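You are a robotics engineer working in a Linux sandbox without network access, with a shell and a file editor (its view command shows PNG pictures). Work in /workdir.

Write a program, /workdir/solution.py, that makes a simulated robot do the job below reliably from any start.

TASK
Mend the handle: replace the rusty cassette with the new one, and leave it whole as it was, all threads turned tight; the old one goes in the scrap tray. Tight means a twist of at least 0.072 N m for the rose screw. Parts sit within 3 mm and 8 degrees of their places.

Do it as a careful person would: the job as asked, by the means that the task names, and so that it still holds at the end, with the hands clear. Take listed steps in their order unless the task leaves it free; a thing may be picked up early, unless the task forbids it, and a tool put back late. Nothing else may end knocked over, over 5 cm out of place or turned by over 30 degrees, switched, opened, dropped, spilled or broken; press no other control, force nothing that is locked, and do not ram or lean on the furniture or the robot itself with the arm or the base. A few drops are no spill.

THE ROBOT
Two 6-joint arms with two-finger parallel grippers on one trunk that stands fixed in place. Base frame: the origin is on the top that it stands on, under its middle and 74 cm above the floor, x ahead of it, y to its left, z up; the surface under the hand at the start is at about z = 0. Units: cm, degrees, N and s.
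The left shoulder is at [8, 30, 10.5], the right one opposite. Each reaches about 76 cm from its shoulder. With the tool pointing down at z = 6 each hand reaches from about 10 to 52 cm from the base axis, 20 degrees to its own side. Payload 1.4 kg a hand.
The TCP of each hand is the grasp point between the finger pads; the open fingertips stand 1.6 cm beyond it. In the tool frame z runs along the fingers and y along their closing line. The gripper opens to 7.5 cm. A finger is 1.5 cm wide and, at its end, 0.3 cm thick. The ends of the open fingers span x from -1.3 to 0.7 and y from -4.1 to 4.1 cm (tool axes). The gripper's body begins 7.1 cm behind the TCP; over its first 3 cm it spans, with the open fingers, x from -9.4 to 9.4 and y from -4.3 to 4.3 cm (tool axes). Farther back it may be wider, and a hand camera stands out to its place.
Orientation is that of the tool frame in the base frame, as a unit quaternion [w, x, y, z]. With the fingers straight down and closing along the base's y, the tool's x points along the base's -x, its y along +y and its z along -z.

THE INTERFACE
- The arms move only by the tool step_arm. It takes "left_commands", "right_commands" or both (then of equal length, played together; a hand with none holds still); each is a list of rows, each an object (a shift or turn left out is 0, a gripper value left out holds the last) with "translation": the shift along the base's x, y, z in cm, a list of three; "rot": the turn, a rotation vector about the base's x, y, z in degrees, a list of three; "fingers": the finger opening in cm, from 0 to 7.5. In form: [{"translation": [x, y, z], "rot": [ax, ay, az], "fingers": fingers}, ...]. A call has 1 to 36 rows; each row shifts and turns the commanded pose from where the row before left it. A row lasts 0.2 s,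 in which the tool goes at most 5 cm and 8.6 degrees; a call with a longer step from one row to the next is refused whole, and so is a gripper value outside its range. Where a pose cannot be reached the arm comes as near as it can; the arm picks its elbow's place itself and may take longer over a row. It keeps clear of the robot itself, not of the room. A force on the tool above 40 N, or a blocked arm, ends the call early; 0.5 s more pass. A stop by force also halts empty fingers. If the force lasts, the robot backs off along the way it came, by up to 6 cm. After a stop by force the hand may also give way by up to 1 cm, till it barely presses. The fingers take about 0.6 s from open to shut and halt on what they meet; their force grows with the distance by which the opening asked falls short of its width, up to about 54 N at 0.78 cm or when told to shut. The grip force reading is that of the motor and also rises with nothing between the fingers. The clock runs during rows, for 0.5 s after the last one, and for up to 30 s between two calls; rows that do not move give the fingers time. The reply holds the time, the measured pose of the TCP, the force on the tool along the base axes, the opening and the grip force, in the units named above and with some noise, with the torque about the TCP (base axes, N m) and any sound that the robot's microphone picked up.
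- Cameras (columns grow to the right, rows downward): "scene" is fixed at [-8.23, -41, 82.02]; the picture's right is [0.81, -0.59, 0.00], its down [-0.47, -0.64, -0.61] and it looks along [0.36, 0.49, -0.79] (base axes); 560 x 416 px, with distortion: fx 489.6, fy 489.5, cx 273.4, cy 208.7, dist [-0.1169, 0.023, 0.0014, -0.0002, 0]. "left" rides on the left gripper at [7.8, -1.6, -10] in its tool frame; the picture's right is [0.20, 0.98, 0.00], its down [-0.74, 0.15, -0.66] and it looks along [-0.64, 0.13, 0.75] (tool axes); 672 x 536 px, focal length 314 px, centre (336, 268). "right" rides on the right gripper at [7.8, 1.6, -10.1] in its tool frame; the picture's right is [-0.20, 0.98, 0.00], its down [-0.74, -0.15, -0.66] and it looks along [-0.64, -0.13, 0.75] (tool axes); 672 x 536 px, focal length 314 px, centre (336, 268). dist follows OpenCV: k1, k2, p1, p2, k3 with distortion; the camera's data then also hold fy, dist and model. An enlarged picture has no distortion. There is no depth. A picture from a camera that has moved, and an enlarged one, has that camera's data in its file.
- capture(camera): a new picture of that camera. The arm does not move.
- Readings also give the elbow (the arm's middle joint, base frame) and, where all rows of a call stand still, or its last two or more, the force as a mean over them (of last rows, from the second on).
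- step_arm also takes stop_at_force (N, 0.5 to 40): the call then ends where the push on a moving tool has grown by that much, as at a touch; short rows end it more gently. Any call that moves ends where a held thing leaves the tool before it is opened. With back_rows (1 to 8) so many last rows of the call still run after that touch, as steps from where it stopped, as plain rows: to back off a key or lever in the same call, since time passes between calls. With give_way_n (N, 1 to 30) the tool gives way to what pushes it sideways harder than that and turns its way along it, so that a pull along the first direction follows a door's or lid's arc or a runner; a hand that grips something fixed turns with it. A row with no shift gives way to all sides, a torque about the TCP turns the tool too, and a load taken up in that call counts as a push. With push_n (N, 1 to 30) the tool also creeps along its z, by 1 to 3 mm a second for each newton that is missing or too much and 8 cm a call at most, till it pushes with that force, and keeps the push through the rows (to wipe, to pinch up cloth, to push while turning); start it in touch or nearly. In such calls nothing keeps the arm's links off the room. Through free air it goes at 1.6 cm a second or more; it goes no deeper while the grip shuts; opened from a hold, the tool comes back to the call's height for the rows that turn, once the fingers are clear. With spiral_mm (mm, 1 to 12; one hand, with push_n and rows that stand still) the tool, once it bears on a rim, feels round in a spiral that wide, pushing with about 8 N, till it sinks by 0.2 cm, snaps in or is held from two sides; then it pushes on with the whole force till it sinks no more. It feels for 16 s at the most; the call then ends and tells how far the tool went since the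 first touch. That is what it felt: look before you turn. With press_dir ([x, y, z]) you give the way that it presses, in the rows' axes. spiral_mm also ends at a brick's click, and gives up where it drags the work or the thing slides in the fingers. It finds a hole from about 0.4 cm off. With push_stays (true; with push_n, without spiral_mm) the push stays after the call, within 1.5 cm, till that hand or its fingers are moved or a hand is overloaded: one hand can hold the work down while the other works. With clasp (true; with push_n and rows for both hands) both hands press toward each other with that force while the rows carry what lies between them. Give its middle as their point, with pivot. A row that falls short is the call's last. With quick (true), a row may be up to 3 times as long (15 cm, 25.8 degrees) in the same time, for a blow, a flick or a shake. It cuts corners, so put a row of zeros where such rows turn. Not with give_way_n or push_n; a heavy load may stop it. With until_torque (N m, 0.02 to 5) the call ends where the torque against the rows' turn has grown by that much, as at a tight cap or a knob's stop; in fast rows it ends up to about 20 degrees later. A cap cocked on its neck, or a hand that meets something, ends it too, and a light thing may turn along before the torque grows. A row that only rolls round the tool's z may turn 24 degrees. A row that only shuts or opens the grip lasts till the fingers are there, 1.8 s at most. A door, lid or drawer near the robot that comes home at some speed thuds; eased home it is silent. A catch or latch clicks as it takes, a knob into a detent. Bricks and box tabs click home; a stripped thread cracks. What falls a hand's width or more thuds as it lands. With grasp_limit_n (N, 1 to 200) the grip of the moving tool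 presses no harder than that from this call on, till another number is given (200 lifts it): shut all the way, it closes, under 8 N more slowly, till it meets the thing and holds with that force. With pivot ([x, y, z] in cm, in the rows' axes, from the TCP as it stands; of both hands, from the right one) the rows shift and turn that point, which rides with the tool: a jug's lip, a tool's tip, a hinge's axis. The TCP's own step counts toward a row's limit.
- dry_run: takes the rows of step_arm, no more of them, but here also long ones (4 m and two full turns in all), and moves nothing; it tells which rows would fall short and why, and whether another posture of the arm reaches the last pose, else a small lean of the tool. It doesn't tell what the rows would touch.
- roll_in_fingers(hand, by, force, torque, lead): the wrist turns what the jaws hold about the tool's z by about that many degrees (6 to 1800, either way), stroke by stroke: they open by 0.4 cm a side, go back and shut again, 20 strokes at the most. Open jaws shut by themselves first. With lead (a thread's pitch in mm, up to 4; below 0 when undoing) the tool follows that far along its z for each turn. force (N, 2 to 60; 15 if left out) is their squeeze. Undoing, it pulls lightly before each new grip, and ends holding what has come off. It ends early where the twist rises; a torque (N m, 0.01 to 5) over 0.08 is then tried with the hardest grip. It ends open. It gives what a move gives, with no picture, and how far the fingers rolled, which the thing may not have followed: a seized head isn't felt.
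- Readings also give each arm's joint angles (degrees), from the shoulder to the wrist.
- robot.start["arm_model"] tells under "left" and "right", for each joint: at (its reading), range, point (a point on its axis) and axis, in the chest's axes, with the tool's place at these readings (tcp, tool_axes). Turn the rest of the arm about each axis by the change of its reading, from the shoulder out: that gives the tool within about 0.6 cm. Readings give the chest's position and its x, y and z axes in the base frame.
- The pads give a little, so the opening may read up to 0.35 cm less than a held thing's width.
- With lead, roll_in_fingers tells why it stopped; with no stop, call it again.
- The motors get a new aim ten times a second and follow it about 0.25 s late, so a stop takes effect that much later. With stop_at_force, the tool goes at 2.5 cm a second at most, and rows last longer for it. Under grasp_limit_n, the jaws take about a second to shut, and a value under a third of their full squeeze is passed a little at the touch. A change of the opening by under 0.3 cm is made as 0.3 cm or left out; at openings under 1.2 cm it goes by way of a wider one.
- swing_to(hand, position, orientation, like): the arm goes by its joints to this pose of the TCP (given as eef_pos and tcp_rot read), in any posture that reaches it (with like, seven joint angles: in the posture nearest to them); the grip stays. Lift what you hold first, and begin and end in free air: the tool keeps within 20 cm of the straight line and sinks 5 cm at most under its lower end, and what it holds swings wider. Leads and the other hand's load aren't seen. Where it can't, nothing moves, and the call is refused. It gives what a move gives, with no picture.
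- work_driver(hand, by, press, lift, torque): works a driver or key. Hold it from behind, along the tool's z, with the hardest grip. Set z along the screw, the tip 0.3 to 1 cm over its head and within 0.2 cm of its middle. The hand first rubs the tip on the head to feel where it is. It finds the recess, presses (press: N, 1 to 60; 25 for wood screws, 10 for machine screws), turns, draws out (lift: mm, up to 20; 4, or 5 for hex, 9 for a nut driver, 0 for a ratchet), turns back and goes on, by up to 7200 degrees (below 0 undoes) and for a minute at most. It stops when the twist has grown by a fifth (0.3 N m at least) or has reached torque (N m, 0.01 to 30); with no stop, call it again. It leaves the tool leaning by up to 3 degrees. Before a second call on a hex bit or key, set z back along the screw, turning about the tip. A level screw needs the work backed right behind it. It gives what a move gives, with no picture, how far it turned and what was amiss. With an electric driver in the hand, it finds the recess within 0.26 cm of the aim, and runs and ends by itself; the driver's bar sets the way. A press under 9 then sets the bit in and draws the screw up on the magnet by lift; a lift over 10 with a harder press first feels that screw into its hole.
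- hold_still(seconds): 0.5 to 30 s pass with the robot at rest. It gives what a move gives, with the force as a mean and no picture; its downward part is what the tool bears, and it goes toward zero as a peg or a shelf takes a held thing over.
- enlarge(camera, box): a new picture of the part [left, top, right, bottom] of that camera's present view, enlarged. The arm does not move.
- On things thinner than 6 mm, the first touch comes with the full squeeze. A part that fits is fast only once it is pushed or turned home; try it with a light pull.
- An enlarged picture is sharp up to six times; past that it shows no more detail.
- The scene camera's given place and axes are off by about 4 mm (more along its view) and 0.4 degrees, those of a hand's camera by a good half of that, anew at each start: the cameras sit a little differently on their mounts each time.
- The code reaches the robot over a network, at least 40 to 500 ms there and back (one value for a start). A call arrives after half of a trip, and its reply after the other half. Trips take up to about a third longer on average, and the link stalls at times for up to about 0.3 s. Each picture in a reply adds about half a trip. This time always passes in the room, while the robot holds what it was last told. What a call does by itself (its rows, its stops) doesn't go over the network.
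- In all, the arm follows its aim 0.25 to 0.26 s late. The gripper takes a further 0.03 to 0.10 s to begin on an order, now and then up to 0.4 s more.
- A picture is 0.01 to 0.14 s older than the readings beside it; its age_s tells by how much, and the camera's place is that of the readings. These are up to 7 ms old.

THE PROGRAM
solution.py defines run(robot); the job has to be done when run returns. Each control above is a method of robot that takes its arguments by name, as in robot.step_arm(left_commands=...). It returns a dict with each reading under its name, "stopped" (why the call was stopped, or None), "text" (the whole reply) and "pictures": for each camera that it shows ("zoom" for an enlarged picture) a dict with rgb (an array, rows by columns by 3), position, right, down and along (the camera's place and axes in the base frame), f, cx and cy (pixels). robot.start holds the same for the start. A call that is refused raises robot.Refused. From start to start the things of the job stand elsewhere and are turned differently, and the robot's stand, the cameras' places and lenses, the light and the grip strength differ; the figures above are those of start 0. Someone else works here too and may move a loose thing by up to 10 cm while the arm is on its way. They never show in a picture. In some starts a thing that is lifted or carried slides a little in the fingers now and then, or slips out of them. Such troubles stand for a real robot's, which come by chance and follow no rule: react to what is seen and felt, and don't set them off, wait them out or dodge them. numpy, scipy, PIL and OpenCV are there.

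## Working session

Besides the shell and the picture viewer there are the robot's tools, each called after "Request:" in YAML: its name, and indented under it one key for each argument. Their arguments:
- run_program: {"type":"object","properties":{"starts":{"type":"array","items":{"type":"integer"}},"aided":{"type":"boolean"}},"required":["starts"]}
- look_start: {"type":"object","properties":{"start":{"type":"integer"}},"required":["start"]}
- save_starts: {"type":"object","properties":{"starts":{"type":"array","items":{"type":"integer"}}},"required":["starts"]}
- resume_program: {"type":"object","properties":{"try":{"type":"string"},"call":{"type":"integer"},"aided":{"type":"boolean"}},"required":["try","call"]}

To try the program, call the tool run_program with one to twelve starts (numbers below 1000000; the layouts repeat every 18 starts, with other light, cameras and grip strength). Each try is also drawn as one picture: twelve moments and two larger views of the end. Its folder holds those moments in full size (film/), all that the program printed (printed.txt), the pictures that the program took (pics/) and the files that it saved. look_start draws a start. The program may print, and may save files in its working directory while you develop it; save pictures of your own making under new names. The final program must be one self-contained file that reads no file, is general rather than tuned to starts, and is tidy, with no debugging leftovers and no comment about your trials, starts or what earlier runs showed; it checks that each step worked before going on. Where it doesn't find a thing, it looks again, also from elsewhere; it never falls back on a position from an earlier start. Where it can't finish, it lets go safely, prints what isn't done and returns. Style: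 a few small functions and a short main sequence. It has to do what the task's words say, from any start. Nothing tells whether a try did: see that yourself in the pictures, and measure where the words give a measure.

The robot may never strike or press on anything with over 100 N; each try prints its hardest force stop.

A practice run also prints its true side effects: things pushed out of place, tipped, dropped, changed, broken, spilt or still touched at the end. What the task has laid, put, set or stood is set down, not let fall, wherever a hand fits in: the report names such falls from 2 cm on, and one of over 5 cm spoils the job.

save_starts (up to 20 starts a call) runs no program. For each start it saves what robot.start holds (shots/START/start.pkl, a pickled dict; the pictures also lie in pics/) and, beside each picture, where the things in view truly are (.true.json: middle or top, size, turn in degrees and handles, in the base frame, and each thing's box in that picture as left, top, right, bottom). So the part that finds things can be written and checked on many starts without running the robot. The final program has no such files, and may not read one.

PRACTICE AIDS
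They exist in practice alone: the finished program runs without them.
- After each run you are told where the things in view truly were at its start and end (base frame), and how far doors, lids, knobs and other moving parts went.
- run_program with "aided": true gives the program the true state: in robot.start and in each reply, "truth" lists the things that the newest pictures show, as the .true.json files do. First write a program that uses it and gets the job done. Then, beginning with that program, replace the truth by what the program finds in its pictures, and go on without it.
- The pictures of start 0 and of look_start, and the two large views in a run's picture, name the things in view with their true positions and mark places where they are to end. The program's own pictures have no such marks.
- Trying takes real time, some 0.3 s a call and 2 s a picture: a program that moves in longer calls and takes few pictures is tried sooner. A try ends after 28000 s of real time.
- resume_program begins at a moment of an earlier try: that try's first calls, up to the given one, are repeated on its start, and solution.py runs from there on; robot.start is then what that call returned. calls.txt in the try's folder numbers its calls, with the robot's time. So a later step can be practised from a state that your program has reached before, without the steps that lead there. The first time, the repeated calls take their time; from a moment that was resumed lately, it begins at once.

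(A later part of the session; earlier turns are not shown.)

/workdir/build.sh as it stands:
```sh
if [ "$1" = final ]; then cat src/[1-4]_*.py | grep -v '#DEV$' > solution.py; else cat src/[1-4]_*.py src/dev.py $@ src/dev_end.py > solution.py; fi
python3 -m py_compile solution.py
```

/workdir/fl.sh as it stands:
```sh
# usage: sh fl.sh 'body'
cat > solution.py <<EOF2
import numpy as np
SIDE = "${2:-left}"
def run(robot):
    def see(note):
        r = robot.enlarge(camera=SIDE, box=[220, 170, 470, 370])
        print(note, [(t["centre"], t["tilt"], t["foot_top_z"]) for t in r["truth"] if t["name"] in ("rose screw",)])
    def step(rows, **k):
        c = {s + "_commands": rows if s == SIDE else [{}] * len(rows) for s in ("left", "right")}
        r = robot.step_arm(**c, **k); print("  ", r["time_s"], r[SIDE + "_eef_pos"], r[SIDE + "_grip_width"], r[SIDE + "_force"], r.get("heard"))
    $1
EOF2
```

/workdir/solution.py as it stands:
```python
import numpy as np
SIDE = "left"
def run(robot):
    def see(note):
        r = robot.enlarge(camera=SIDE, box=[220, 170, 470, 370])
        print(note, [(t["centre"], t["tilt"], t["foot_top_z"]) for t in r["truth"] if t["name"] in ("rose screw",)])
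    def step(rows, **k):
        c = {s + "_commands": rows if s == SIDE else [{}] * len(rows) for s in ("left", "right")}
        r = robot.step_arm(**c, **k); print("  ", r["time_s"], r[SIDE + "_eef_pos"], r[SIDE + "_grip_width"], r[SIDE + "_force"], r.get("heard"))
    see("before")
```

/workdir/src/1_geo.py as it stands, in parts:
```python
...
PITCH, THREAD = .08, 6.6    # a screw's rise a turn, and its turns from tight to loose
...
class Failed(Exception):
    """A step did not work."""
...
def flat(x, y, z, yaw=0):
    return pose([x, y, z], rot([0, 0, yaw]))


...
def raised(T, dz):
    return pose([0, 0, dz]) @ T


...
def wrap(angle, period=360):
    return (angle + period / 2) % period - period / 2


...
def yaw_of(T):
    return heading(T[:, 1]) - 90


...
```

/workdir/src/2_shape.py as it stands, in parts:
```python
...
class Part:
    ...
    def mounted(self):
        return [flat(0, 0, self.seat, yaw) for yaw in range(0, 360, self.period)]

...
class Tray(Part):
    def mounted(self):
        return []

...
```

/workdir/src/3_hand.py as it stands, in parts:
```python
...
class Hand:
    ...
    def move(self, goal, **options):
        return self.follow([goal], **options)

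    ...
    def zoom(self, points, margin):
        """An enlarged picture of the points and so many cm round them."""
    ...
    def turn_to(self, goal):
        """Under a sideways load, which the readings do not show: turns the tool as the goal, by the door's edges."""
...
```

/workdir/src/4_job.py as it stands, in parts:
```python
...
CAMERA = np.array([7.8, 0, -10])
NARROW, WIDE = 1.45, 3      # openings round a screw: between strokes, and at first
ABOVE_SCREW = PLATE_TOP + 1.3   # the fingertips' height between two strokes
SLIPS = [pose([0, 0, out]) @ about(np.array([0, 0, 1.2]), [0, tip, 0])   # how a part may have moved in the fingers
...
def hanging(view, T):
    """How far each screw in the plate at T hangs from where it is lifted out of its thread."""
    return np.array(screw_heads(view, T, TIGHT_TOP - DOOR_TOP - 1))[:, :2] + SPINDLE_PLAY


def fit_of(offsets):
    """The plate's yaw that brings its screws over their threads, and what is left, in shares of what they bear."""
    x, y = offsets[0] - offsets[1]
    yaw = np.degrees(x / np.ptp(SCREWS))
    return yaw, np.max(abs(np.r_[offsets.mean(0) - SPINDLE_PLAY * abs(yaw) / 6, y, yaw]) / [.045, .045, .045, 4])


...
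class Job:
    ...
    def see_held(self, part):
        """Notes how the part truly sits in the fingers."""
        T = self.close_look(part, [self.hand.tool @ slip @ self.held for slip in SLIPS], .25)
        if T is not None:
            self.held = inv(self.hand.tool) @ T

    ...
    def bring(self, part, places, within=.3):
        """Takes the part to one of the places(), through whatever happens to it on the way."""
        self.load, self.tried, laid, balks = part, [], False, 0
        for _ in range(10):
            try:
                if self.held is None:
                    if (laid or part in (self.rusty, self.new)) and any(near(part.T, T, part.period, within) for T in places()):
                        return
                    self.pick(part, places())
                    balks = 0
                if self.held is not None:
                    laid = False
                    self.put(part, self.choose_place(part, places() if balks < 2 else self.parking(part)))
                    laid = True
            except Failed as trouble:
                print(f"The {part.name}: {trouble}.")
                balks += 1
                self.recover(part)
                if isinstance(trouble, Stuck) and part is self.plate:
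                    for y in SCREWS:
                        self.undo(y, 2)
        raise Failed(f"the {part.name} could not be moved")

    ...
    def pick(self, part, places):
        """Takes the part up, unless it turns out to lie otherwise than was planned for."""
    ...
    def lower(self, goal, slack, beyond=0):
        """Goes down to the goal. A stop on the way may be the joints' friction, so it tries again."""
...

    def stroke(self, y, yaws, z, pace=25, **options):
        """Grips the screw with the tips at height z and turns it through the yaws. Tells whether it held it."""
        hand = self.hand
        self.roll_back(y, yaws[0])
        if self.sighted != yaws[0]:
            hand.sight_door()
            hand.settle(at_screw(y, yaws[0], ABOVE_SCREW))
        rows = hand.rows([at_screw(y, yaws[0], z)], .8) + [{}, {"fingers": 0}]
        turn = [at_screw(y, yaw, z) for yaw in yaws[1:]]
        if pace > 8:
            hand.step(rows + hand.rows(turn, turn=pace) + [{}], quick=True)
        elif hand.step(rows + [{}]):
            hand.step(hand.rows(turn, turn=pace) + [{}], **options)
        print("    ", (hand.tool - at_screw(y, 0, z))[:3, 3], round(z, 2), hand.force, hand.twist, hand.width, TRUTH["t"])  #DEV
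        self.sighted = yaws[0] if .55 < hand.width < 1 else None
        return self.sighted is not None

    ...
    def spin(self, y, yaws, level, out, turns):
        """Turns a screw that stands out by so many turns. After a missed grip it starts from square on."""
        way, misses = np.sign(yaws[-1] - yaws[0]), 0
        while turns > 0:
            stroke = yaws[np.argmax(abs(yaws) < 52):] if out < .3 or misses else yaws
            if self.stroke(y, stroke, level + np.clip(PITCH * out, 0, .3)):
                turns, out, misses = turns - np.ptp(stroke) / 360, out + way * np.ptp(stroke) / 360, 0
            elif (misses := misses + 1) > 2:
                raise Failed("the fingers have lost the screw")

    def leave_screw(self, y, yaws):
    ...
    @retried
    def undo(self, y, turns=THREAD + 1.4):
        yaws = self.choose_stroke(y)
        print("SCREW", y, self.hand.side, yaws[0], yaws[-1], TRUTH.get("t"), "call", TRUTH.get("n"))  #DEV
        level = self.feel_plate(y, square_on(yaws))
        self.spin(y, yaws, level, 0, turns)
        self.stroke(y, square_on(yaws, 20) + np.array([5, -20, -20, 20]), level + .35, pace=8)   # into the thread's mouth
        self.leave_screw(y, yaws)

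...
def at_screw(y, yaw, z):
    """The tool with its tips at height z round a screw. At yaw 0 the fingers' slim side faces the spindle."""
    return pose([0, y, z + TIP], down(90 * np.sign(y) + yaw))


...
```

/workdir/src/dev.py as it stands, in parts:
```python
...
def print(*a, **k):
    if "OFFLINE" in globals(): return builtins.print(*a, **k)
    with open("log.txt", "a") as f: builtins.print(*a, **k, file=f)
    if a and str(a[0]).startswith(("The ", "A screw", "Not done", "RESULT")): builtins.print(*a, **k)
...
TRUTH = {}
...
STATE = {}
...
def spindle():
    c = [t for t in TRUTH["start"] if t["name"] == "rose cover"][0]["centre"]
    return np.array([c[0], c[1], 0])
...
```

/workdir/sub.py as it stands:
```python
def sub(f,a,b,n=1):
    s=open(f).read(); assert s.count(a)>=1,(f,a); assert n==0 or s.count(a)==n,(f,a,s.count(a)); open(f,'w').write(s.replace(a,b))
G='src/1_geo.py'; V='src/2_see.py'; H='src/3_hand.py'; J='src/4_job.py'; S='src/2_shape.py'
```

```bash
cd /workdir && cp -r src src_bak12 && cat > e.py <<'EOF'
from sub import *
sub(J, '''NARROW, WIDE = 1.45, 3      # openings round a screw: between strokes, and at first
''', '''LIGHT, NARROW, WIDE = .65, 1.45, 3   # openings round a screw: a light grip, between strokes, and at first
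''')
sub(J, '''    def stroke(self, y, yaws, z, pace=25, **options):
        """Grips the screw with the tips at height z and turns it through the yaws. Tells whether it held it."""
''', '''    def stroke(self, y, yaws, z, pace=25, grip=0, press=0, **options):
        """Grips the screw with the tips at height z and turns it through the yaws. Tells whether it held it."""
''')
sub(J, '''[{}, {"fingers": 0}]
        turn = [at_screw(y, yaw, z) for yaw in yaws[1:]]''', '''[{}, {"fingers": grip}]
        turn = [at_screw(y, yaw, z - press) for yaw in yaws[1:]]''')
sub(J, '''if .55 < hand.width < 1 else None''', '''if max(.55, grip + .06) < hand.width < 1 else None''')
sub(J, '''        """Turns a screw that stands out by so many turns. After a missed grip it starts from square on."""
        way, misses = np.sign(yaws[-1] - yaws[0]), 0
        while turns > 0:
            stroke = yaws[np.argmax(abs(yaws) < 52):] if out < .3 or misses else yaws
            if self.stroke(y, stroke, level + np.clip(PITCH * out, 0, .3)):
''', '''        """Turns a screw that stands out by so many turns. After a missed grip it starts from square on.

        One that comes free is held lightly and pressed down, so that it stays in the mouth of its thread."""
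        way, misses = np.sign(yaws[-1] - yaws[0]), 0
        while turns > 0:
            stroke = yaws[np.argmax(abs(yaws) < 52):] if out < .3 or misses else yaws
            care = dict(grip=LIGHT * (out > THREAD - .8), press=.25) if way > 0 and out > .3 else {}
            if self.stroke(y, stroke, level + np.clip(PITCH * out, 0, .3), **care):
''')
sub(J, '''    def undo(self, y, turns=THREAD + 1.4):
''', '''    def undo(self, y, out=0):
''')
sub(J, '''        self.spin(y, yaws, level, 0, turns)
''', '''        self.spin(y, yaws, level, out, THREAD + .8 - out)
''')
sub(J, '''self.undo(y, 2)''', '''self.undo(y, THREAD - 2)''')
EOF
python3 e.py; awk '/=== STEP 11/,0' runs/098_start278/log.txt | cut -c1-170 | head -60
```

```text
=== STEP 11 mount_plate after call 310 t 591.8
   door left 3 of 3 3.1 [-0.12 -0.05 -0.03] [ 0.07  0.22 -0.22]
   see plate [-6.52 14.39  3.59] -225 -> [ 0.09  0.13 -0.05] [-0.1  0.2  0.3] 0.97 | err None 
   hang [0. 0.] [0.   0.01] [-0.    0.18]
PLAN plate left yaw -30 lean 0 601.8 call 316
   door left 3 of 3 0.7 [0.02 0.   0.04] [-0.01 -0.14  0.03]
   see plate [-6.43 14.52  3.53] -225 -> [-0.02 -0.06  0.02] [ 0.3 -0.1  0.2] 0.94 | err None 
   lowered [ 0.1 -0.4  0.8] [-0.06  0.    0.03] [ 0.11 -0.02  0.37]
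   gripped 4.86 [-0.09  0.07 -0.07] [ 0.01 -0.05  0.01]
   lifted 4.86 [ 0.7  1.2 -2. ] [ 0.02 -0.06  0.01]
   to [0.  0.  4.5] -180 yaw 15 612.7 call 324
   door left 4 of 4 2.9 [ 0.08 -0.01  0.09] [ 0.07 -0.2   0.14]
   see plate [ 0.03 -0.09  9.53] -180 -> [-0.03  0.    0.03] [-0.2 -0.1 -0.3] 0.86 | err None 
   lowered [ 1.1 -2.   0.2] [ 0.12  0.11 -0.1 ] [-0.01  0.13  0.3 ]
   see plate [0.12 0.1  7.4 ] -180 -> [-0. -0. -0.] [ 0.  -0.1  0. ] 0.82 | err None 
   own [-0.03 -0.02] [-0.06  0.01] yaw 0.4 amiss 0.63
   lowered [1.8 1.1 0.1] [0.17 0.24 0.14] [ 0.46 -0.56 -0.1 ]
   turn 4 read [0.17 0.24 2.04] bend [ 0.13  0.1   0.05  0.18 -0.23  0.15] turn [-0.64  0.79 -0.05] [1.8 1.1 0.1]
   turn 4 read [0.22 0.27 1.9 ] bend [ 0.1   0.08  0.01  0.2  -0.22  0.12] turn [-0.21  0.14  0.1 ] [ 1.1 -1.1 -0.1]
   turn 4 read [0.2  0.25 1.83] bend [ 0.14  0.1   0.03  0.19 -0.25  0.15] turn [-0.31  0.15  0.07] [1.2 0.1 0.2]
   turn 4 read [0.22 0.28 1.81] bend [ 0.12  0.11  0.03  0.19 -0.21  0.09] turn [ 0.06 -0.06 -0.23] [ 1.7 -0.1 -0.7]
   see plate [-0.19 -0.13  6.31] -179 -> [ 0.   -0.02 -0.  ] [-0.   0.1 -0. ] 0.84 | err None 
   own [-0.02  0.  ] [-0.04  0.02] yaw 0.4 amiss 0.92
   lowered [ 1.7  1.2 -0.2] [ 0.21  0.21 -0.01] [-0.27  0.38  0.11]
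   turn 4 read [0.21 0.21 1.14] bend [ 0.17  0.12  0.05  0.22 -0.22  0.15] turn [ 0.05 -0.16 -0.26] [ 1.7  1.2 -0.2]
   see plate [-0.21 -0.2   5.64] -179 -> [-0.01  0.04 -0.02] [-0.1 -0.   0. ] 0.81 | err None 
   stop: stopped in row 2 (left hand): the force on the tool changed by as much as was as [-0.14 -0.05  6.43]
   lowered [-1.1  0.4 -0.9] [0.23 0.33 0.06] [-0.26  0.28  0.11]
   see plate [0.  0.  4.5] -180 -> [-0.09 -0.07  0.06] [-0.1  0.2  0. ] 0.89 | err None 
   door left 4 of 4 0.6 [-0.01 -0.02 -0.01] [-0.01  0.    0.1 ]
HEADS 6.2 [array([-0.49, -0.18,  0.  ]), array([0.03, 0.  , 0.  ])]
The plate: a screw has missed its thread.
PLAN plate left yaw -165 lean 0 644.6 call 354
   door left 3 of 3 2.6 [-0.    0.01 -0.12] [-0.07 -0.02  0.16]
   see plate [-0.09 -0.07  4.56] -180 -> [0.09 0.1  0.07] [-0.2 -0.2  0. ] 0.86 | err None 
   lowered [ 0.1 -0.3 -0.1] [-0.12 -0.1  -0.04] [ 0.26 -0.04 -0.07]
   gripped 4.86 [ 0.37 -0.24  0.03] [ 0.03 -0.02  0.  ]
   see plate [0.04 0.05 4.64] -180 -> [-0.11 -0.    0.04] [ 0.1  0.1 -0. ] 0.71 | err None 
   turn 2 read [0.16 0.23 0.01] bend [ 0.09  0.03 -0.2   0.18 -0.15  0.19] turn [0.08 0.48 0.  ] [ 0.7  1.9 -0.3]
   turn 2 read [0.16 0.2  0.03] bend [ 0.08  0.04 -0.25  0.19 -0.15  0.16] turn [-0.15  0.34  0.02] [ 1.   1.3 -1.6]
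   turn 3 read [0.19 0.22 0.01] bend [ 0.23  0.11 -0.15  0.37 -0.11  0.16] turn [-0.61 -0.2  -0.22] [-0.1  3.  -1.4]
   turn 2 read [0.16 0.21 0.02] bend [ 0.07  0.05 -0.27  0.24 -0.15  0.16] turn [ 0.27  0.28 -0.32] [ 1.  -1.   0.1]
   turn 2 read [ 0.17  0.22 -0.  ] bend [ 0.08  0.04 -0.25  0.22 -0.18  0.15] turn [0.33 0.08 0.03] [ 0.9  0.4 -1.1]
   turn 2 read [0.16 0.21 0.03] bend [ 0.07  0.05 -0.27  0.23 -0.14  0.15] turn [-0.12 -0.14  0.03] [ 0.1  1.8 -0.9]
   lifted 4.86 [-0.4 -0.1 -1. ] [ 0.08 -0.09  0.13]
   to [-6.44 14.44  3.5 ] -45 yaw -30 673.1 call 378
   door left 3 of 3 0.2 [-0.01 -0.01  0.03] [-0.06 -0.05 -0.03]
   see plate [-6.48 14.45  7.01] -45 -> [-0.02  0.03  0.04] [-0.   0.4  0. ] 0.85 | err None 
   lowered [0.3 0.3 3.6] [-0.03 -0.05  0.07] [ 0.27  0.03 -0.02]
   see plate [-6.44 14.44  3.5 ] -45 -> [-0.03 -0.    0.06] [-0.1  0.1 -0.1] 0.95 | err None 
   door left 2 of 3 0.8 [-0.01 -0.01 -0.02] [ 0.11  0.13 -0.02]
   see plate [-6.47 14.44  3.56] -45 -> [0.11 0.06 0.  ] [-0.2  0.   0.1] 0.96 | err None 
   hang [ 0.   -0.01] [-0.22  0.04] [3.45 2.81]
   door left 2 of 2 0.7 [-0.01  0.    0.04] [ 0.02 -0.16 -0.05]
   see plate [-6.36 14.5   3.56] -45 -> [ 0.01  0.07 -0.04] [ 0.1 -0.2  0. ] 0.74 | err None 
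   see plate [-6.35 14.57  3.52] -45 -> [-0.05 -0.02  0.04] [0.1 0.1 0. ] 0.66 | err None 
   see plate [-6.39 14.55  3.56] -45 -> [-0.01 -0.03 -0.06] [-0.1 -0.   0.1] 0.63 | err None 
   pushed 1.67 nan [nan nan] [-0.06  0.03  0.02]
   door left 4 of 4 8.3 [-0.01 -0.17 -0.02] [0.28 0.04 0.02]
   see plate [-6.4  14.51  3.5 ] -45 -> [ 0.08 -0.11  0.04] [0.1 0.  0.4] 0.95 | err None 
```

```bash
cd /workdir && cat > t45.py <<'EOF'
import glob, sys, re
for f in sorted(sum((glob.glob(f"runs/{r}_start*/log.txt") for r in sys.argv[1:]), [])):
    own, hang = [], None
    for l in open(f):
        if l.startswith("   hang"): hang = l.split("]")[-2].split()[-1]
        if l.startswith("   own"): own.append(l)
        if l.startswith("HEADS 6.2") and own:
            v = [float(x) for x in re.findall(r"-?\d+\.\d*|nan", l[9:])]
            bad = not all(abs(x) < .12 for x in v)
            print(f[13:17], hang, [o.split()[-1] for o in own[-2:]], own[-1][7:].split("yaw")[0], "BAD" * bad); own = []
EOF
python3 t45.py 094 098
```

```text
t262 0.93 ['0.93', '0.76'] [-0.02 -0.07] [-0.02 -0.03]  
t263 0.73 ['0.91', '0.76'] [-0.07 -0.02] [0.03 0.02]  
t264 0.56 ['0.73', '0.56'] [-0.05 -0.04] [-0.02 -0.02]  
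t265 0.92 ['0.7', '0.61'] [-0.02 -0.07] [-0.02 -0.05]  
t266 0.73 ['0.73', '0.73'] [-0.04 -0.02] [-0.05 -0.06]  
t267 0.56 ['0.74', '0.73'] [ 0.   -0.07] [-0.02 -0.04]  
t268 0.35 ['0.56', '0.47'] [-0.04 -0.01] [-0.06 -0.02]  
t269 0.19 ['0.65', '0.57'] [-0.02 -0.07] [ 0.   -0.05]  
t270 0.56 ['0.56', '0.56'] [-0.08  0.  ] [ 0.06 -0.01]  
t272 0.73 ['0.56', '0.56'] [-0.02 -0.05] [-0.02 -0.02]  
t273 0.56 ['0.56', '0.56'] [-0.02 -0.04] [-0.02 -0.02]  
t274 0.73 ['0.64', '0.73'] [-0.04 -0.02] [ 0.   -0.06]  
t275 0.18 ['0.18', '0.22'] [-0.02 -0.02] [-0.02 -0.02]  
t276 0.59 ['0.85', '0.77'] [-0.02 -0.07] [-0.06 -0.06]  
t277 0.56 ['0.56', '0.56'] [-0.02 -0.03] [-0.05 -0.06]  
t278 0.18 ['0.63', '0.92'] [-0.02  0.  ] [-0.04  0.02]  BAD
t279 0.35 ['0.89', '0.82'] [-0.07 -0.07] [-0.07 -0.07]  
t280 0.73 ['1.02', '0.92'] [-0.02 -0.08] [-0.01 -0.07]  
t281 0.18 ['0.19', '0.38'] [-0.02 -0.02] [-0.01 -0.02]  
t282 0.64 ['0.61', '0.61'] [-0.1  -0.04] [-0.01 -0.05]  
t284 0.36 ['0.69', '0.59'] [-0.07 -0.07] [ 0.   -0.04]  
t285 0.85 ['0.6', '0.6'] [-0.01 -0.02] [-0.01 -0.03]  
```

```bash
cd /workdir && sed -n 324,352p runs/098_start278/calls.txt | tr '\n' ';'; ls runs/098_start278/*last* runs/098_start278/*down*
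```

```text
324 612.7 s step_arm;325 615.4 s step_arm;326 615.5 s capture;327 615.7 s enlarge;328 617.0 s step_arm;329 618.0 s step_arm;330 619.6 s step_arm;331 619.8 s enlarge;332 625.8 s step_arm;333 625.9 s capture;334 627.0 s step_arm;335 627.2 s capture;336 628.3 s step_arm;337 628.5 s capture;338 629.6 s step_arm;339 629.7 s capture;340 629.9 s enlarge;341 635.6 s step_arm;342 635.7 s capture;343 636.0 s enlarge;344 636.5 s capture;345 637.6 s step_arm;346 637.7 s capture;347 638.9 s step_arm;348 639.9 s step_arm;349 641.4 s step_arm;350 642.6 s step_arm;351 642.7 s enlarge;352 644.6 s step_arm;runs/098_start278/d039_last.pkl
runs/098_start278/d040_down.pkl
```

```bash
cd /workdir && sh fl.sh 'see("before"); step([{"translation": [0, 0, -.1]}] * 3); see("a"); step([{"translation": [0, 0, -.1]}] * 2); see("b"); step([{"translation": [0, 0, -.1]}] * 5); see("c")'; sed -i 's/box=\[220, 170, 470, 370\]/box=[150, 120, 520, 420]/; s/("rose screw",)/("rose screw", "rose plate")/' solution.py
```

```text
(no output)
```

Request:
resume_program:
  try: "098_start278"
  call: 344
  aided: true

```text
start 278: the program ran to its end; ended at 641 s after 7 calls; force stops 0; side effects: handle plate is still touched; picture: runs/109_start278/film.png
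truly, at the start (base frame, cm): new cassette middle [29.6, -14.8, 0.5], turned 86.0 degrees; rose cover middle [28.0, -2.5, 4.8], turned -90.0 degrees; door lever middle [28.0, 2.4, 8.1], turned -90.0 degrees; handle scrap top [40.9, 28.2, 0.4], turned -97.0 degrees; scrap tray middle [40.9, 28.2, 1.1], turned -97.0 degrees; cross screwdriver middle [20.7, 29.5, 1.5], turned -122.0 degrees; door handle leaflet middle [61.0, 2.5, 13.3], turned -98.0 degrees
truly, at the end (base frame, cm): new cassette middle [28.0, -2.5, 4.0], turned 90.0 degrees; rose plate middle [28.0, -2.5, 4.9], turned 91.0 degrees; rose screw middle [28.0, -4.3, 4.7], turned 176.0 degrees; rose screw middle [28.0, -0.7, 4.7], turned 159.0 degrees; rose cover middle [28.1, 9.3, 4.8], turned -120.0 degrees; door lever middle [22.5, -5.6, 2.8], turned -90.0 degrees; rusty cassette middle [39.4, 28.4, 0.9], turned -60.0 degrees; handle scrap top [40.9, 28.2, 0.4], turned -97.0 degrees; door handle leaflet middle [61.0, 2.5, 13.3], turned -98.0 degrees; scrap tray middle [40.9, 28.2, 1.1], turned -97.0 degrees; cross screwdriver middle [20.7, 29.5, 1.5], turned -122.0 degrees
before [([28.0, -2.5, 6.0], 0, [5.6, 6.4]), ([28.0, -4.3, 5.4], 0, [3.9, 6.8]), ([28.0, -0.8, 5.4], 0, [3.9, 6.8])]
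   638.0 [28.06, -3.13, 7.52] 4.86 [1.5, 0.2, 0.3] None
a [([28.0, -2.5, 5.7], 0, [5.3, 6.1]), ([28.0, -4.3, 5.0], 0, [3.6, 6.5]), ([28.0, -0.8, 5.0], 0, [3.6, 6.5])]
   639.2 [28.02, -3.13, 7.33] 4.86 [1.3, -0.3, 0.2] None
b [([28.0, -2.5, 5.5], 0, [5.1, 5.9]), ([28.0, -4.3, 4.8], 0, [3.4, 6.3]), ([28.0, -0.7, 4.8], 0, [3.4, 6.3])]
   641.1 [28.03, -3.15, 6.8] 4.86 [2.4, -0.7, 0.6] None
c [([28.0, -2.5, 4.9], 0, [4.5, 5.3]), ([28.0, -4.3, 4.7], 0, [3.3, 6.2]), ([28.0, -0.7, 4.7], 0, [3.3, 6.2])]
```

```bash
cd /workdir && cat > x14.py <<'EOF'
def both(hand):
    hand.zoom([0, 0, 5.5], 3.5)
    S, out = spindle(), []
    for y in SCREWS:
        ts = [t for t in TRUTH["now"] if t["name"] == "rose screw" and norm(np.array(t["centre"]) - S - [0, y, 5]) < 1.5]
        out.append((ts[0]["tilt"], ts[0]["foot_top_z"][0]) if ts else None)
    return out
def cycles(job, place):
    hand, rng = job.hand, np.random.default_rng(int(abs(job.origin[0]) * 1000))
    job.lower(raised(place, 3) @ inv(job.held), .3)
    job.lower(raised(place @ flat(PUSH, PUSH, 0), 1.9) @ inv(job.held), .3)
    hand.turn_to(place @ flat(PUSH, PUSH, 0) @ inv(job.held))
    ok, mode = True, int(rng.integers(3))
    for i in range(15):
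        job.see_held(job.plate)
        own = hanging(job.view, hand.tool @ job.held)
        if np.isnan(own).any(): break
        best = fit_of(own)[0]
        yaw = best + (rng.choice([-1, 1]) * (1 + .17 * i) if ok else 0)
        goal = place @ flat(PUSH, PUSH, 0, yaw) @ inv(job.held)
        job.lower(raised(goal, 1.15), .3)
        hand.turn_to(goal)
        true_yaw = yaw - hand.turn[2]
        mode = (mode + 1) % 3
        hand.move(raised(goal, .18), speed=(1, .25, .08)[mode])
        result = both(hand)
        if yaw_of(place) % 360 > 90: result = result[::-1]
        miss = own + np.radians(true_yaw) * np.array([[-1.8, 0], [1.8, 0]])
        print("LAND", mode, i, miss.round(3).tolist(), result)
        if None in result: break
        ok = all(r[0] < 3 and r[1] < 3.35 for r in result)
        goal = place @ flat(PUSH, PUSH, 0) @ inv(job.held)
        hand.move(raised(goal, .22)); hand.turn_to(goal)
        hand.move(raised(goal, 1.2), speed=.65); hand.turn_to(goal)
    raise SystemExit
def EXPERIMENT(job, *a, **k):
    STATE["n"] = n = STATE.get("n", 0) + 1
    if n <= 7: return ORIG[n](job, *a, **k)
    Job.lower_screws = cycles
    job.pick(job.plate, job.plate.mounted())
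    try: job.put(job.plate, min(job.plate.mounted(), key=lambda T: abs(wrap(yaw_of(T) - yaw_of(job.plate.T)))))
    except SystemExit: pass
    job.withdraw = lambda: None
    raise Failed("bench done")
ORIG = {1: Job.survey, 2: Job.find, 3: Job.find, 4: Job.bring, 5: Job.bring, 6: Job.undo, 7: Job.undo}
import builtins as _b
_p = print
def print(*a, **k):
    if a and "bench done" in str(a[0]): return
    _p(*a, **k)
EOF
sh build.sh x14.py
```

```text
(no output)
```

Request:
run_program:
  starts: [286,287,288,289,290,291,292,293,294,295,296,297]
  aided: true

```text
start 286: the program ran to its end; ended at 654 s after 448 calls; force stops 1, the hardest at 40 N; side effects: handle plate is still touched; picture: runs/110_start286/film.png
truly, at the start (base frame, cm): new cassette middle [38.4, -22.4, 0.5], turned 113.0 degrees; rose cover middle [33.0, 2.5, 4.8], turned -90.0 degrees; door lever middle [33.0, 7.4, 8.1], turned -90.0 degrees; handle scrap top [49.2, 31.5, 0.4], turned -104.0 degrees; scrap tray middle [49.2, 31.5, 1.1], turned -104.0 degrees; cross screwdriver middle [20.4, 26.7, 1.5], turned -63.0 degrees; door handle leaflet middle [60.8, -1.0, 13.3], turned -98.0 degrees
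truly, at the end (base frame, cm): new cassette middle [38.4, -22.4, 0.5], turned 113.0 degrees; rose plate middle [33.0, 2.5, 5.5], turned -88.0 degrees; rose screw middle [33.2, 4.5, 5.5], turned -108.0 degrees; rose screw middle [33.0, 0.7, 4.7], turned -71.0 degrees; rose cover middle [29.0, 9.5, 4.8], turned -120.0 degrees; door lever middle [27.6, -0.4, 2.8], turned -90.0 degrees; rusty cassette middle [33.0, 2.5, 4.0], turned -92.0 degrees; handle scrap top [49.2, 31.5, 0.4], turned -104.0 degrees; door handle leaflet middle [60.8, -1.0, 13.3], turned -98.0 degrees; cross screwdriver middle [20.4, 26.7, 1.5], turned -63.0 degrees; scrap tray middle [49.2, 31.5, 1.1], turned -104.0 degrees
RESULT ended 653.8

start 287: the program ran to its end; ended at 853 s after 527 calls; force stops 0; side effects: none; picture: runs/110_start287/film.png
truly, at the start (base frame, cm): new cassette middle [27.1, -38.9, 0.5], turned 119.0 degrees; rose cover middle [33.0, -17.5, 4.8], turned -90.0 degrees; door lever middle [33.0, -12.6, 8.1], turned -90.0 degrees; handle scrap top [50.7, 11.6, 0.4], turned -58.0 degrees; door handle leaflet middle [61.9, -22.7, 13.3], turned -106.0 degrees; scrap tray middle [50.7, 11.6, 1.1], turned -58.0 degrees
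truly, at the end (base frame, cm): new cassette middle [27.1, -38.9, 0.5], turned 119.0 degrees; rose plate middle [33.0, -17.5, 4.9], turned -90.0 degrees; rose screw middle [33.0, -15.7, 4.7], turned -107.0 degrees; rose screw middle [33.0, -19.3, 4.7], turned 78.0 degrees; rose cover middle [29.1, -10.5, 4.8], turned -60.0 degrees; door lever middle [27.5, -20.5, 2.8], turned -90.0 degrees; rusty cassette middle [33.0, -17.5, 4.0], turned -89.0 degrees; handle scrap top [50.7, 11.6, 0.4], turned -58.0 degrees; cross screwdriver middle [22.3, 1.5, 1.5], turned -106.0 degrees; door handle leaflet middle [61.9, -22.7, 13.3], turned -106.0 degrees; scrap tray middle [50.7, 11.6, 1.1], turned -58.0 degrees
RESULT ended 852.4

start 288: the program ran to its end; ended at 797 s after 458 calls; force stops 0; side effects: none; picture: runs/110_start288/film.png
truly, at the start (base frame, cm): new cassette middle [25.3, -23.7, 0.5], turned 161.0 degrees; rose cover middle [23.0, -12.5, 4.8], turned -90.0 degrees; door lever middle [23.0, -7.6, 8.1], turned -90.0 degrees; handle scrap top [33.6, 15.8, 0.4], turned -76.0 degrees; scrap tray middle [33.6, 15.8, 1.1], turned -76.0 degrees; door handle leaflet middle [54.1, 4.1, 13.3], turned -96.0 degrees; cross screwdriver middle [12.7, 7.0, 1.5], turned -109.0 degrees
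truly, at the end (base frame, cm): new cassette middle [25.3, -23.7, 0.5], turned 161.0 degrees; rose plate middle [23.0, -12.5, 4.9], turned -90.0 degrees; rose screw middle [23.0, -10.7, 4.7], turned 49.0 degrees; rose screw middle [23.0, -14.3, 4.7], turned -85.0 degrees; door lever middle [17.4, -15.6, 2.8], turned -90.0 degrees; rusty cassette middle [23.0, -12.5, 4.0], turned -89.0 degrees; handle scrap top [33.6, 15.8, 0.4], turned -76.0 degrees; scrap tray middle [33.6, 15.8, 1.1], turned -76.0 degrees; cross screwdriver middle [12.7, 7.0, 1.5], turned -109.0 degrees
Not done, as something is in the way down: lift off the plate, scrap the rusty cassette, fit the new cassette, fit the plate, tighten the first screw, tighten the second screw, press on the cover, press on the lever.
RESULT ended 797.4

start 289: the program ran to its end; ended at 563 s after 387 calls; force stops 0; side effects: handle plate is still touched; picture: runs/110_start289/film.png
truly, at the start (base frame, cm): new cassette middle [22.5, -20.5, 0.5], turned 69.0 degrees; rose cover middle [28.0, -2.5, 4.8], turned -90.0 degrees; door lever middle [28.0, 2.4, 8.1], turned -90.0 degrees; handle scrap top [38.5, 27.8, 0.4], turned -76.0 degrees; scrap tray middle [38.5, 27.8, 1.1], turned -76.0 degrees; cross screwdriver middle [19.6, 22.6, 1.5], turned -113.0 degrees; door handle leaflet middle [57.5, -4.6, 13.3], turned -97.0 degrees
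truly, at the end (base frame, cm): new cassette middle [22.5, -20.5, 0.5], turned 69.0 degrees; rose plate middle [28.0, -2.5, 6.2], turned -91.0 degrees; rose screw middle [27.8, -0.7, 5.4], turned 99.0 degrees; rose screw middle [28.5, -3.6, 6.2], turned -56.0 degrees; rose cover middle [24.0, 4.5, 4.8], turned -90.0 degrees; door lever middle [22.5, -5.6, 2.8], turned -90.0 degrees; rusty cassette middle [28.0, -2.5, 4.0], turned -89.0 degrees; handle scrap top [38.5, 27.8, 0.4], turned -76.0 degrees; scrap tray middle [38.5, 27.8, 1.1], turned -76.0 degrees; cross screwdriver middle [19.6, 22.6, 1.5], turned -113.0 degrees; door handle leaflet middle [57.5, -4.6, 13.3], turned -97.0 degrees
RESULT ended 562.6

start 290: the program ran to its end; ended at 774 s after 417 calls; force stops 0; side effects: handle plate is still touched; picture: runs/110_start290/film.png
truly, at the start (base frame, cm): new cassette middle [36.4, -33.1, 0.5], turned 167.0 degrees; rose cover middle [33.0, -22.5, 4.8], turned -90.0 degrees; door lever middle [33.0, -17.6, 8.1], turned -90.0 degrees; cross screwdriver middle [32.1, 7.4, 1.5], turned -118.0 degrees; door handle leaflet middle [67.3, -19.7, 13.3], turned -91.0 degrees; scrap tray middle [49.9, 2.8, 1.1], turned -82.0 degrees
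truly, at the end (base frame, cm): new cassette middle [36.4, -33.1, 0.5], turned 167.0 degrees; rose plate middle [33.0, -22.5, 5.5], turned -89.0 degrees; rose screw middle [33.1, -20.7, 4.9], turned 126.0 degrees; rose screw middle [33.6, -23.2, 6.2], turned 153.0 degrees; rose cover middle [29.0, -15.6, 4.8], turned -60.0 degrees; door lever middle [27.4, -25.7, 2.8], turned -90.0 degrees; rusty cassette middle [33.0, -22.5, 4.0], turned -89.0 degrees; handle scrap top [49.9, 2.8, 0.4], turned -82.0 degrees; scrap tray middle [49.9, 2.8, 1.1], turned -82.0 degrees; cross screwdriver middle [32.1, 7.4, 1.5], turned -118.0 degrees; door handle leaflet middle [67.3, -19.7, 13.3], turned -91.0 degrees
RESULT ended 773.1

start 291: the program ran to its end; ended at 900 s after 691 calls; force stops 0; side effects: none; picture: runs/110_start291/film.png
truly, at the start (base frame, cm): new cassette middle [31.5, -44.4, 0.5], turned -88.0 degrees; rose cover middle [23.0, -17.5, 4.8], turned -90.0 degrees; door lever middle [23.0, -12.6, 8.1], turned -90.0 degrees; scrap tray middle [31.2, 17.5, 1.1], turned -98.0 degrees; door handle leaflet middle [53.7, -8.4, 13.3], turned -101.0 degrees; cross screwdriver middle [11.0, 10.6, 1.5], turned -94.0 degrees
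truly, at the end (base frame, cm): new cassette middle [31.5, -44.4, 0.5], turned -88.0 degrees; rose plate middle [23.0, -17.5, 4.9], turned -91.0 degrees; rose screw middle [23.0, -15.7, 4.7], turned -72.0 degrees; rose screw middle [23.0, -19.3, 4.7], turned -7.0 degrees; rose cover middle [19.1, -10.5, 4.8], turned -90.0 degrees; door lever middle [17.4, -20.6, 2.8], turned -90.0 degrees; rusty cassette middle [23.0, -17.5, 4.0], turned -89.0 degrees; handle scrap top [31.2, 17.5, 0.4], turned -98.0 degrees; scrap tray middle [31.2, 17.5, 1.1], turned -98.0 degrees; cross screwdriver middle [11.0, 10.6, 1.5], turned -94.0 degrees
Not done, as something is in the way down: lift off the plate, scrap the rusty cassette, fit the new cassette, fit the plate, tighten the first screw, tighten the second screw, press on the cover, press on the lever.
RESULT ended 900.1

start 292: the program ran to its end; ended at 619 s after 378 calls; force stops 0; side effects: handle plate is still touched; picture: runs/110_start292/film.png
truly, at the start (base frame, cm): new cassette middle [13.8, -6.8, 0.5], turned -51.0 degrees; rose cover middle [28.0, -2.5, 4.8], turned -90.0 degrees; door lever middle [28.0, 2.4, 8.1], turned -90.0 degrees; handle scrap top [36.3, 20.9, 0.4], turned -111.0 degrees; scrap tray middle [36.3, 20.9, 1.1], turned -111.0 degrees; cross screwdriver middle [21.3, 31.2, 1.5], turned -109.0 degrees; door handle leaflet middle [57.9, 0.4, 13.3], turned -80.0 degrees
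truly, at the end (base frame, cm): new cassette middle [13.8, -6.8, 0.5], turned -51.0 degrees; rose plate middle [28.0, -2.5, 5.5], turned -90.0 degrees; rose screw middle [23.4, -3.0, 3.8], turned 86.0 degrees; rose screw middle [27.8, -4.3, 4.9], turned 66.0 degrees; rose cover middle [24.2, 4.5, 4.8], turned -90.0 degrees; door lever middle [33.8, -5.7, 2.8], turned -91.0 degrees; rusty cassette middle [28.0, -2.5, 4.0], turned -89.0 degrees; cross screwdriver middle [21.3, 31.2, 1.5], turned -109.0 degrees; scrap tray middle [36.3, 20.9, 1.1], turned -111.0 degrees; door handle leaflet middle [57.9, 0.4, 13.3], turned -80.0 degrees
RESULT ended 619.4

start 293: the program ran to its end; ended at 864 s after 581 calls; force stops 0; side effects: none; picture: runs/110_start293/film.png
truly, at the start (base frame, cm): new cassette middle [19.7, -23.1, 0.5], turned -162.0 degrees; rose cover middle [33.0, -7.5, 4.8], turned -90.0 degrees; door lever middle [33.0, -2.6, 8.1], turned -90.0 degrees; handle scrap top [46.1, 24.4, 0.4], turned -105.0 degrees; scrap tray middle [46.1, 24.4, 1.1], turned -105.0 degrees; cross screwdriver middle [20.1, 12.4, 1.5], turned -58.0 degrees; door handle leaflet middle [65.0, -11.7, 13.3], turned -97.0 degrees
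truly, at the end (base frame, cm): new cassette middle [19.7, -23.1, 0.5], turned -162.0 degrees; rose plate middle [28.8, -7.6, 5.1], turned -92.0 degrees; rose screw middle [28.8, -5.7, 5.0], turned 58.0 degrees; rose screw middle [28.8, -9.3, 5.0], turned 46.0 degrees; rose cover middle [29.0, -0.5, 4.8], turned -90.0 degrees; door lever middle [27.4, -10.7, 2.8], turned -90.0 degrees; rusty cassette middle [33.0, -7.5, 4.0], turned -87.0 degrees; handle scrap top [46.1, 24.4, 0.4], turned -105.0 degrees; scrap tray middle [46.1, 24.4, 1.1], turned -105.0 degrees; cross screwdriver middle [20.1, 12.4, 1.5], turned -58.0 degrees
Not done, as something is in the way down: lift off the plate, scrap the rusty cassette, fit the new cassette, fit the plate, tighten the first screw, tighten the second screw, press on the cover, press on the lever.
RESULT ended 864.4

start 294: the program ran to its end; ended at 588 s after 296 calls; force stops 0; side effects: handle plate is still touched; picture: runs/110_start294/film.png
truly, at the start (base frame, cm): new cassette middle [45.7, -30.2, 0.5], turned 122.0 degrees; rose cover middle [33.0, -7.5, 4.8], turned -90.0 degrees; door lever middle [33.0, -2.6, 8.1], turned -90.0 degrees; handle scrap top [47.9, 10.0, 0.4], turned -84.0 degrees; cross screwdriver middle [21.7, 20.5, 1.5], turned -128.0 degrees; scrap tray middle [47.9, 10.0, 1.1], turned -84.0 degrees; door handle leaflet middle [68.7, -3.9, 13.3], turned -92.0 degrees
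truly, at the end (base frame, cm): new cassette middle [45.7, -30.2, 0.5], turned 122.0 degrees; rose plate middle [33.0, -7.5, 6.2], turned -90.0 degrees; rose screw middle [33.0, -5.7, 5.5], turned -84.0 degrees; rose screw middle [31.3, -13.0, 3.8], turned -123.0 degrees; rose cover middle [29.1, -0.5, 4.8], turned -90.0 degrees; door lever middle [27.5, -10.6, 2.8], turned -90.0 degrees; rusty cassette middle [33.0, -7.5, 4.0], turned -84.0 degrees; handle scrap top [47.9, 10.0, 0.4], turned -84.0 degrees; scrap tray middle [47.9, 10.0, 1.1], turned -84.0 degrees; cross screwdriver middle [21.7, 20.5, 1.5], turned -128.0 degrees; door handle leaflet middle [68.7, -3.9, 13.3], turned -92.0 degrees
RESULT ended 587.4

start 295: the program ran to its end; ended at 557 s after 327 calls; force stops 0; side effects: handle plate is still touched; picture: runs/110_start295/film.png
truly, at the start (base frame, cm): new cassette middle [17.6, -20.1, 0.5], turned 5.0 degrees; rose cover middle [33.0, -7.5, 4.8], turned -90.0 degrees; door lever middle [33.0, -2.6, 8.1], turned -90.0 degrees; handle scrap top [45.1, 23.2, 0.4], turned -109.0 degrees; scrap tray middle [45.1, 23.2, 1.1], turned -109.0 degrees; cross screwdriver middle [18.9, 16.7, 1.5], turned -115.0 degrees; door handle leaflet middle [64.3, -7.8, 13.3], turned -86.0 degrees
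truly, at the end (base frame, cm): new cassette middle [17.6, -20.1, 0.5], turned 5.0 degrees; rose plate middle [33.0, -7.5, 5.9], turned -90.0 degrees; rose screw middle [32.8, -5.6, 5.8], turned 72.0 degrees; rose screw middle [33.2, -9.4, 5.1], turned -48.0 degrees; rose cover middle [29.1, -0.6, 4.8], turned -90.0 degrees; door lever middle [27.4, -10.4, 2.8], turned -90.0 degrees; rusty cassette middle [33.0, -7.5, 4.0], turned -93.0 degrees; handle scrap top [45.1, 23.2, 0.4], turned -109.0 degrees; cross screwdriver middle [18.9, 16.7, 1.5], turned -115.0 degrees; door handle leaflet middle [64.3, -7.8, 13.3], turned -86.0 degrees; scrap tray middle [45.1, 23.2, 1.1], turned -109.0 degrees
RESULT ended 556.8

start 296: the program ran to its end; ended at 718 s after 372 calls; force stops 0; side effects: handle block is still touched; handle screw0 is still touched; picture: runs/110_start296/film.png
truly, at the start (base frame, cm): new cassette middle [29.6, -14.8, 0.5], turned 86.0 degrees; rose cover middle [28.0, -2.5, 4.8], turned -90.0 degrees; door lever middle [28.0, 2.4, 8.1], turned -90.0 degrees; handle scrap top [40.9, 28.2, 0.4], turned -97.0 degrees; scrap tray middle [40.9, 28.2, 1.1], turned -97.0 degrees; cross screwdriver middle [20.7, 29.5, 1.5], turned -122.0 degrees; door handle leaflet middle [61.0, 2.5, 13.3], turned -98.0 degrees
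truly, at the end (base frame, cm): new cassette middle [29.6, -14.8, 0.5], turned 86.0 degrees; rose plate middle [28.0, -2.5, 5.3], turned -90.0 degrees; rose screw middle [28.2, -0.8, 5.6], turned 162.0 degrees; rose screw middle [28.0, -4.3, 4.7], turned -21.0 degrees; rose cover middle [24.1, 4.4, 4.8], turned -90.0 degrees; door lever middle [22.5, -5.6, 2.8], turned -91.0 degrees; rusty cassette middle [28.0, -2.5, 4.0], turned -86.0 degrees; handle scrap top [40.9, 28.2, 0.4], turned -97.0 degrees; cross screwdriver middle [20.7, 29.5, 1.5], turned -122.0 degrees; scrap tray middle [40.9, 28.2, 1.1], turned -97.0 degrees; door handle leaflet middle [61.0, 2.5, 13.3], turned -98.0 degrees
RESULT ended 717.0

start 297: the program ran to its end; ended at 760 s after 471 calls; force stops 0; side effects: none; picture: runs/110_start297/film.png
truly, at the start (base frame, cm): rose cover middle [33.0, -7.5, 4.8], turned -90.0 degrees; door lever middle [33.0, -2.6, 8.1], turned -90.0 degrees; handle scrap top [41.6, 19.9, 0.4], turned -116.0 degrees; scrap tray middle [41.6, 19.9, 1.1], turned -116.0 degrees; cross screwdriver middle [26.9, 26.5, 1.5], turned -66.0 degrees; door handle leaflet middle [61.3, 6.0, 13.3], turned -90.0 degrees
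truly, at the end (base frame, cm): rose plate middle [33.0, -7.5, 4.9], turned -91.0 degrees; rose screw middle [33.0, -5.7, 4.7], turned -53.0 degrees; rose screw middle [33.0, -9.3, 4.7], turned 42.0 degrees; rose cover middle [29.0, -0.4, 4.8], turned -120.0 degrees; door lever middle [38.5, -10.7, 2.8], turned -91.0 degrees; rusty cassette middle [33.0, -7.5, 4.0], turned -88.0 degrees; handle scrap top [41.6, 19.9, 0.4], turned -116.0 degrees; cross screwdriver middle [26.9, 26.5, 1.5], turned -66.0 degrees; scrap tray middle [41.6, 19.9, 1.1], turned -116.0 degrees
Not done, as something is in the way down: lift off the plate, scrap the rusty cassette, fit the new cassette, fit the plate, tighten the first screw, tighten the second screw, press on the cover, press on the lever.
RESULT ended 760.2
```

```bash
cd /workdir && cat > t46.py <<'EOF'
import glob, sys, re, numpy as np
rows = []
for f in sorted(sum((glob.glob(f"runs/{r}_start*/log.txt") for r in sys.argv[1:]), [])):
    line = f[13:17]
    for l in open(f):
        if l.startswith("LAND"):
            m = re.match(r"LAND (\d) (\d+) (\[\[.*?\]\]) (.*)", l); miss, res = np.array(eval(m[3])), eval(m[4])
            out = ["X" if r is None else "." if r[0] < 3 and r[1] < 3.35 else "L" for r in res]
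            line += " " + "FMS"[int(m[1])] + "".join(out)
            for a, b in zip(miss, out): rows.append((int(m[1]), abs(a).max(), b))
    print(line)
for mode in range(3):
    print("FMS"[mode], end=": ")
    for lo, hi in ((0, .045), (.045, .07), (.07, .1), (.1, .13), (.13, 1)):
        r = [b for m, a, b in rows if m == mode and lo <= a < hi]
        print(f"<{hi}: {r.count('.')}/{r.count('L')}/{r.count('X')}", end="   ")
    print()
EOF
python3 t46.py 110
```

```text
t286 S.. F.. M.. S.L FL. M.L S.. FL.
t287 S.. FLL MLL S.. FL. M.. SLL F.. M.. S.. F.. M.. S.. F.. M..
t288 F.. M.L S.L FL. MLL SLL F.. M.. SLL
t289 M.. S.. F.. M.. S.. FLL MLL SLL
t290 S.. F.. M.. S.L F.. M.. SL. F.L M.L SLX
t291 F.. M.. SLL F.. MLL S.. F.. F.. M.. S.L FLL MLL SLL FL. MLL SLL F.. MLL SL. FLL MLL
t292 F.. M.. S.. F.. M.L SL. FXL
t293 S.. F.. M.. S.. F.L M.L SLL F.L M.L SLL FLL MLL SL.
t294 SL. F.L
t295 SLL FL.
t296 S.. F.. M.L SLL FL. ML.
t297 S.. F.. M.. S.. F.L M.L S.. F.. M.L
F: <0.045: 20/0/1   <0.07: 15/7/0   <0.1: 1/3/0   <0.13: 1/2/0   <1: 15/11/0   
M: <0.045: 19/0/0   <0.07: 5/6/0   <0.1: 7/4/0   <0.13: 0/1/0   <1: 9/17/0   
S: <0.045: 26/7/0   <0.07: 9/5/0   <0.1: 0/1/0   <0.13: 1/8/0   <1: 7/11/1   
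```

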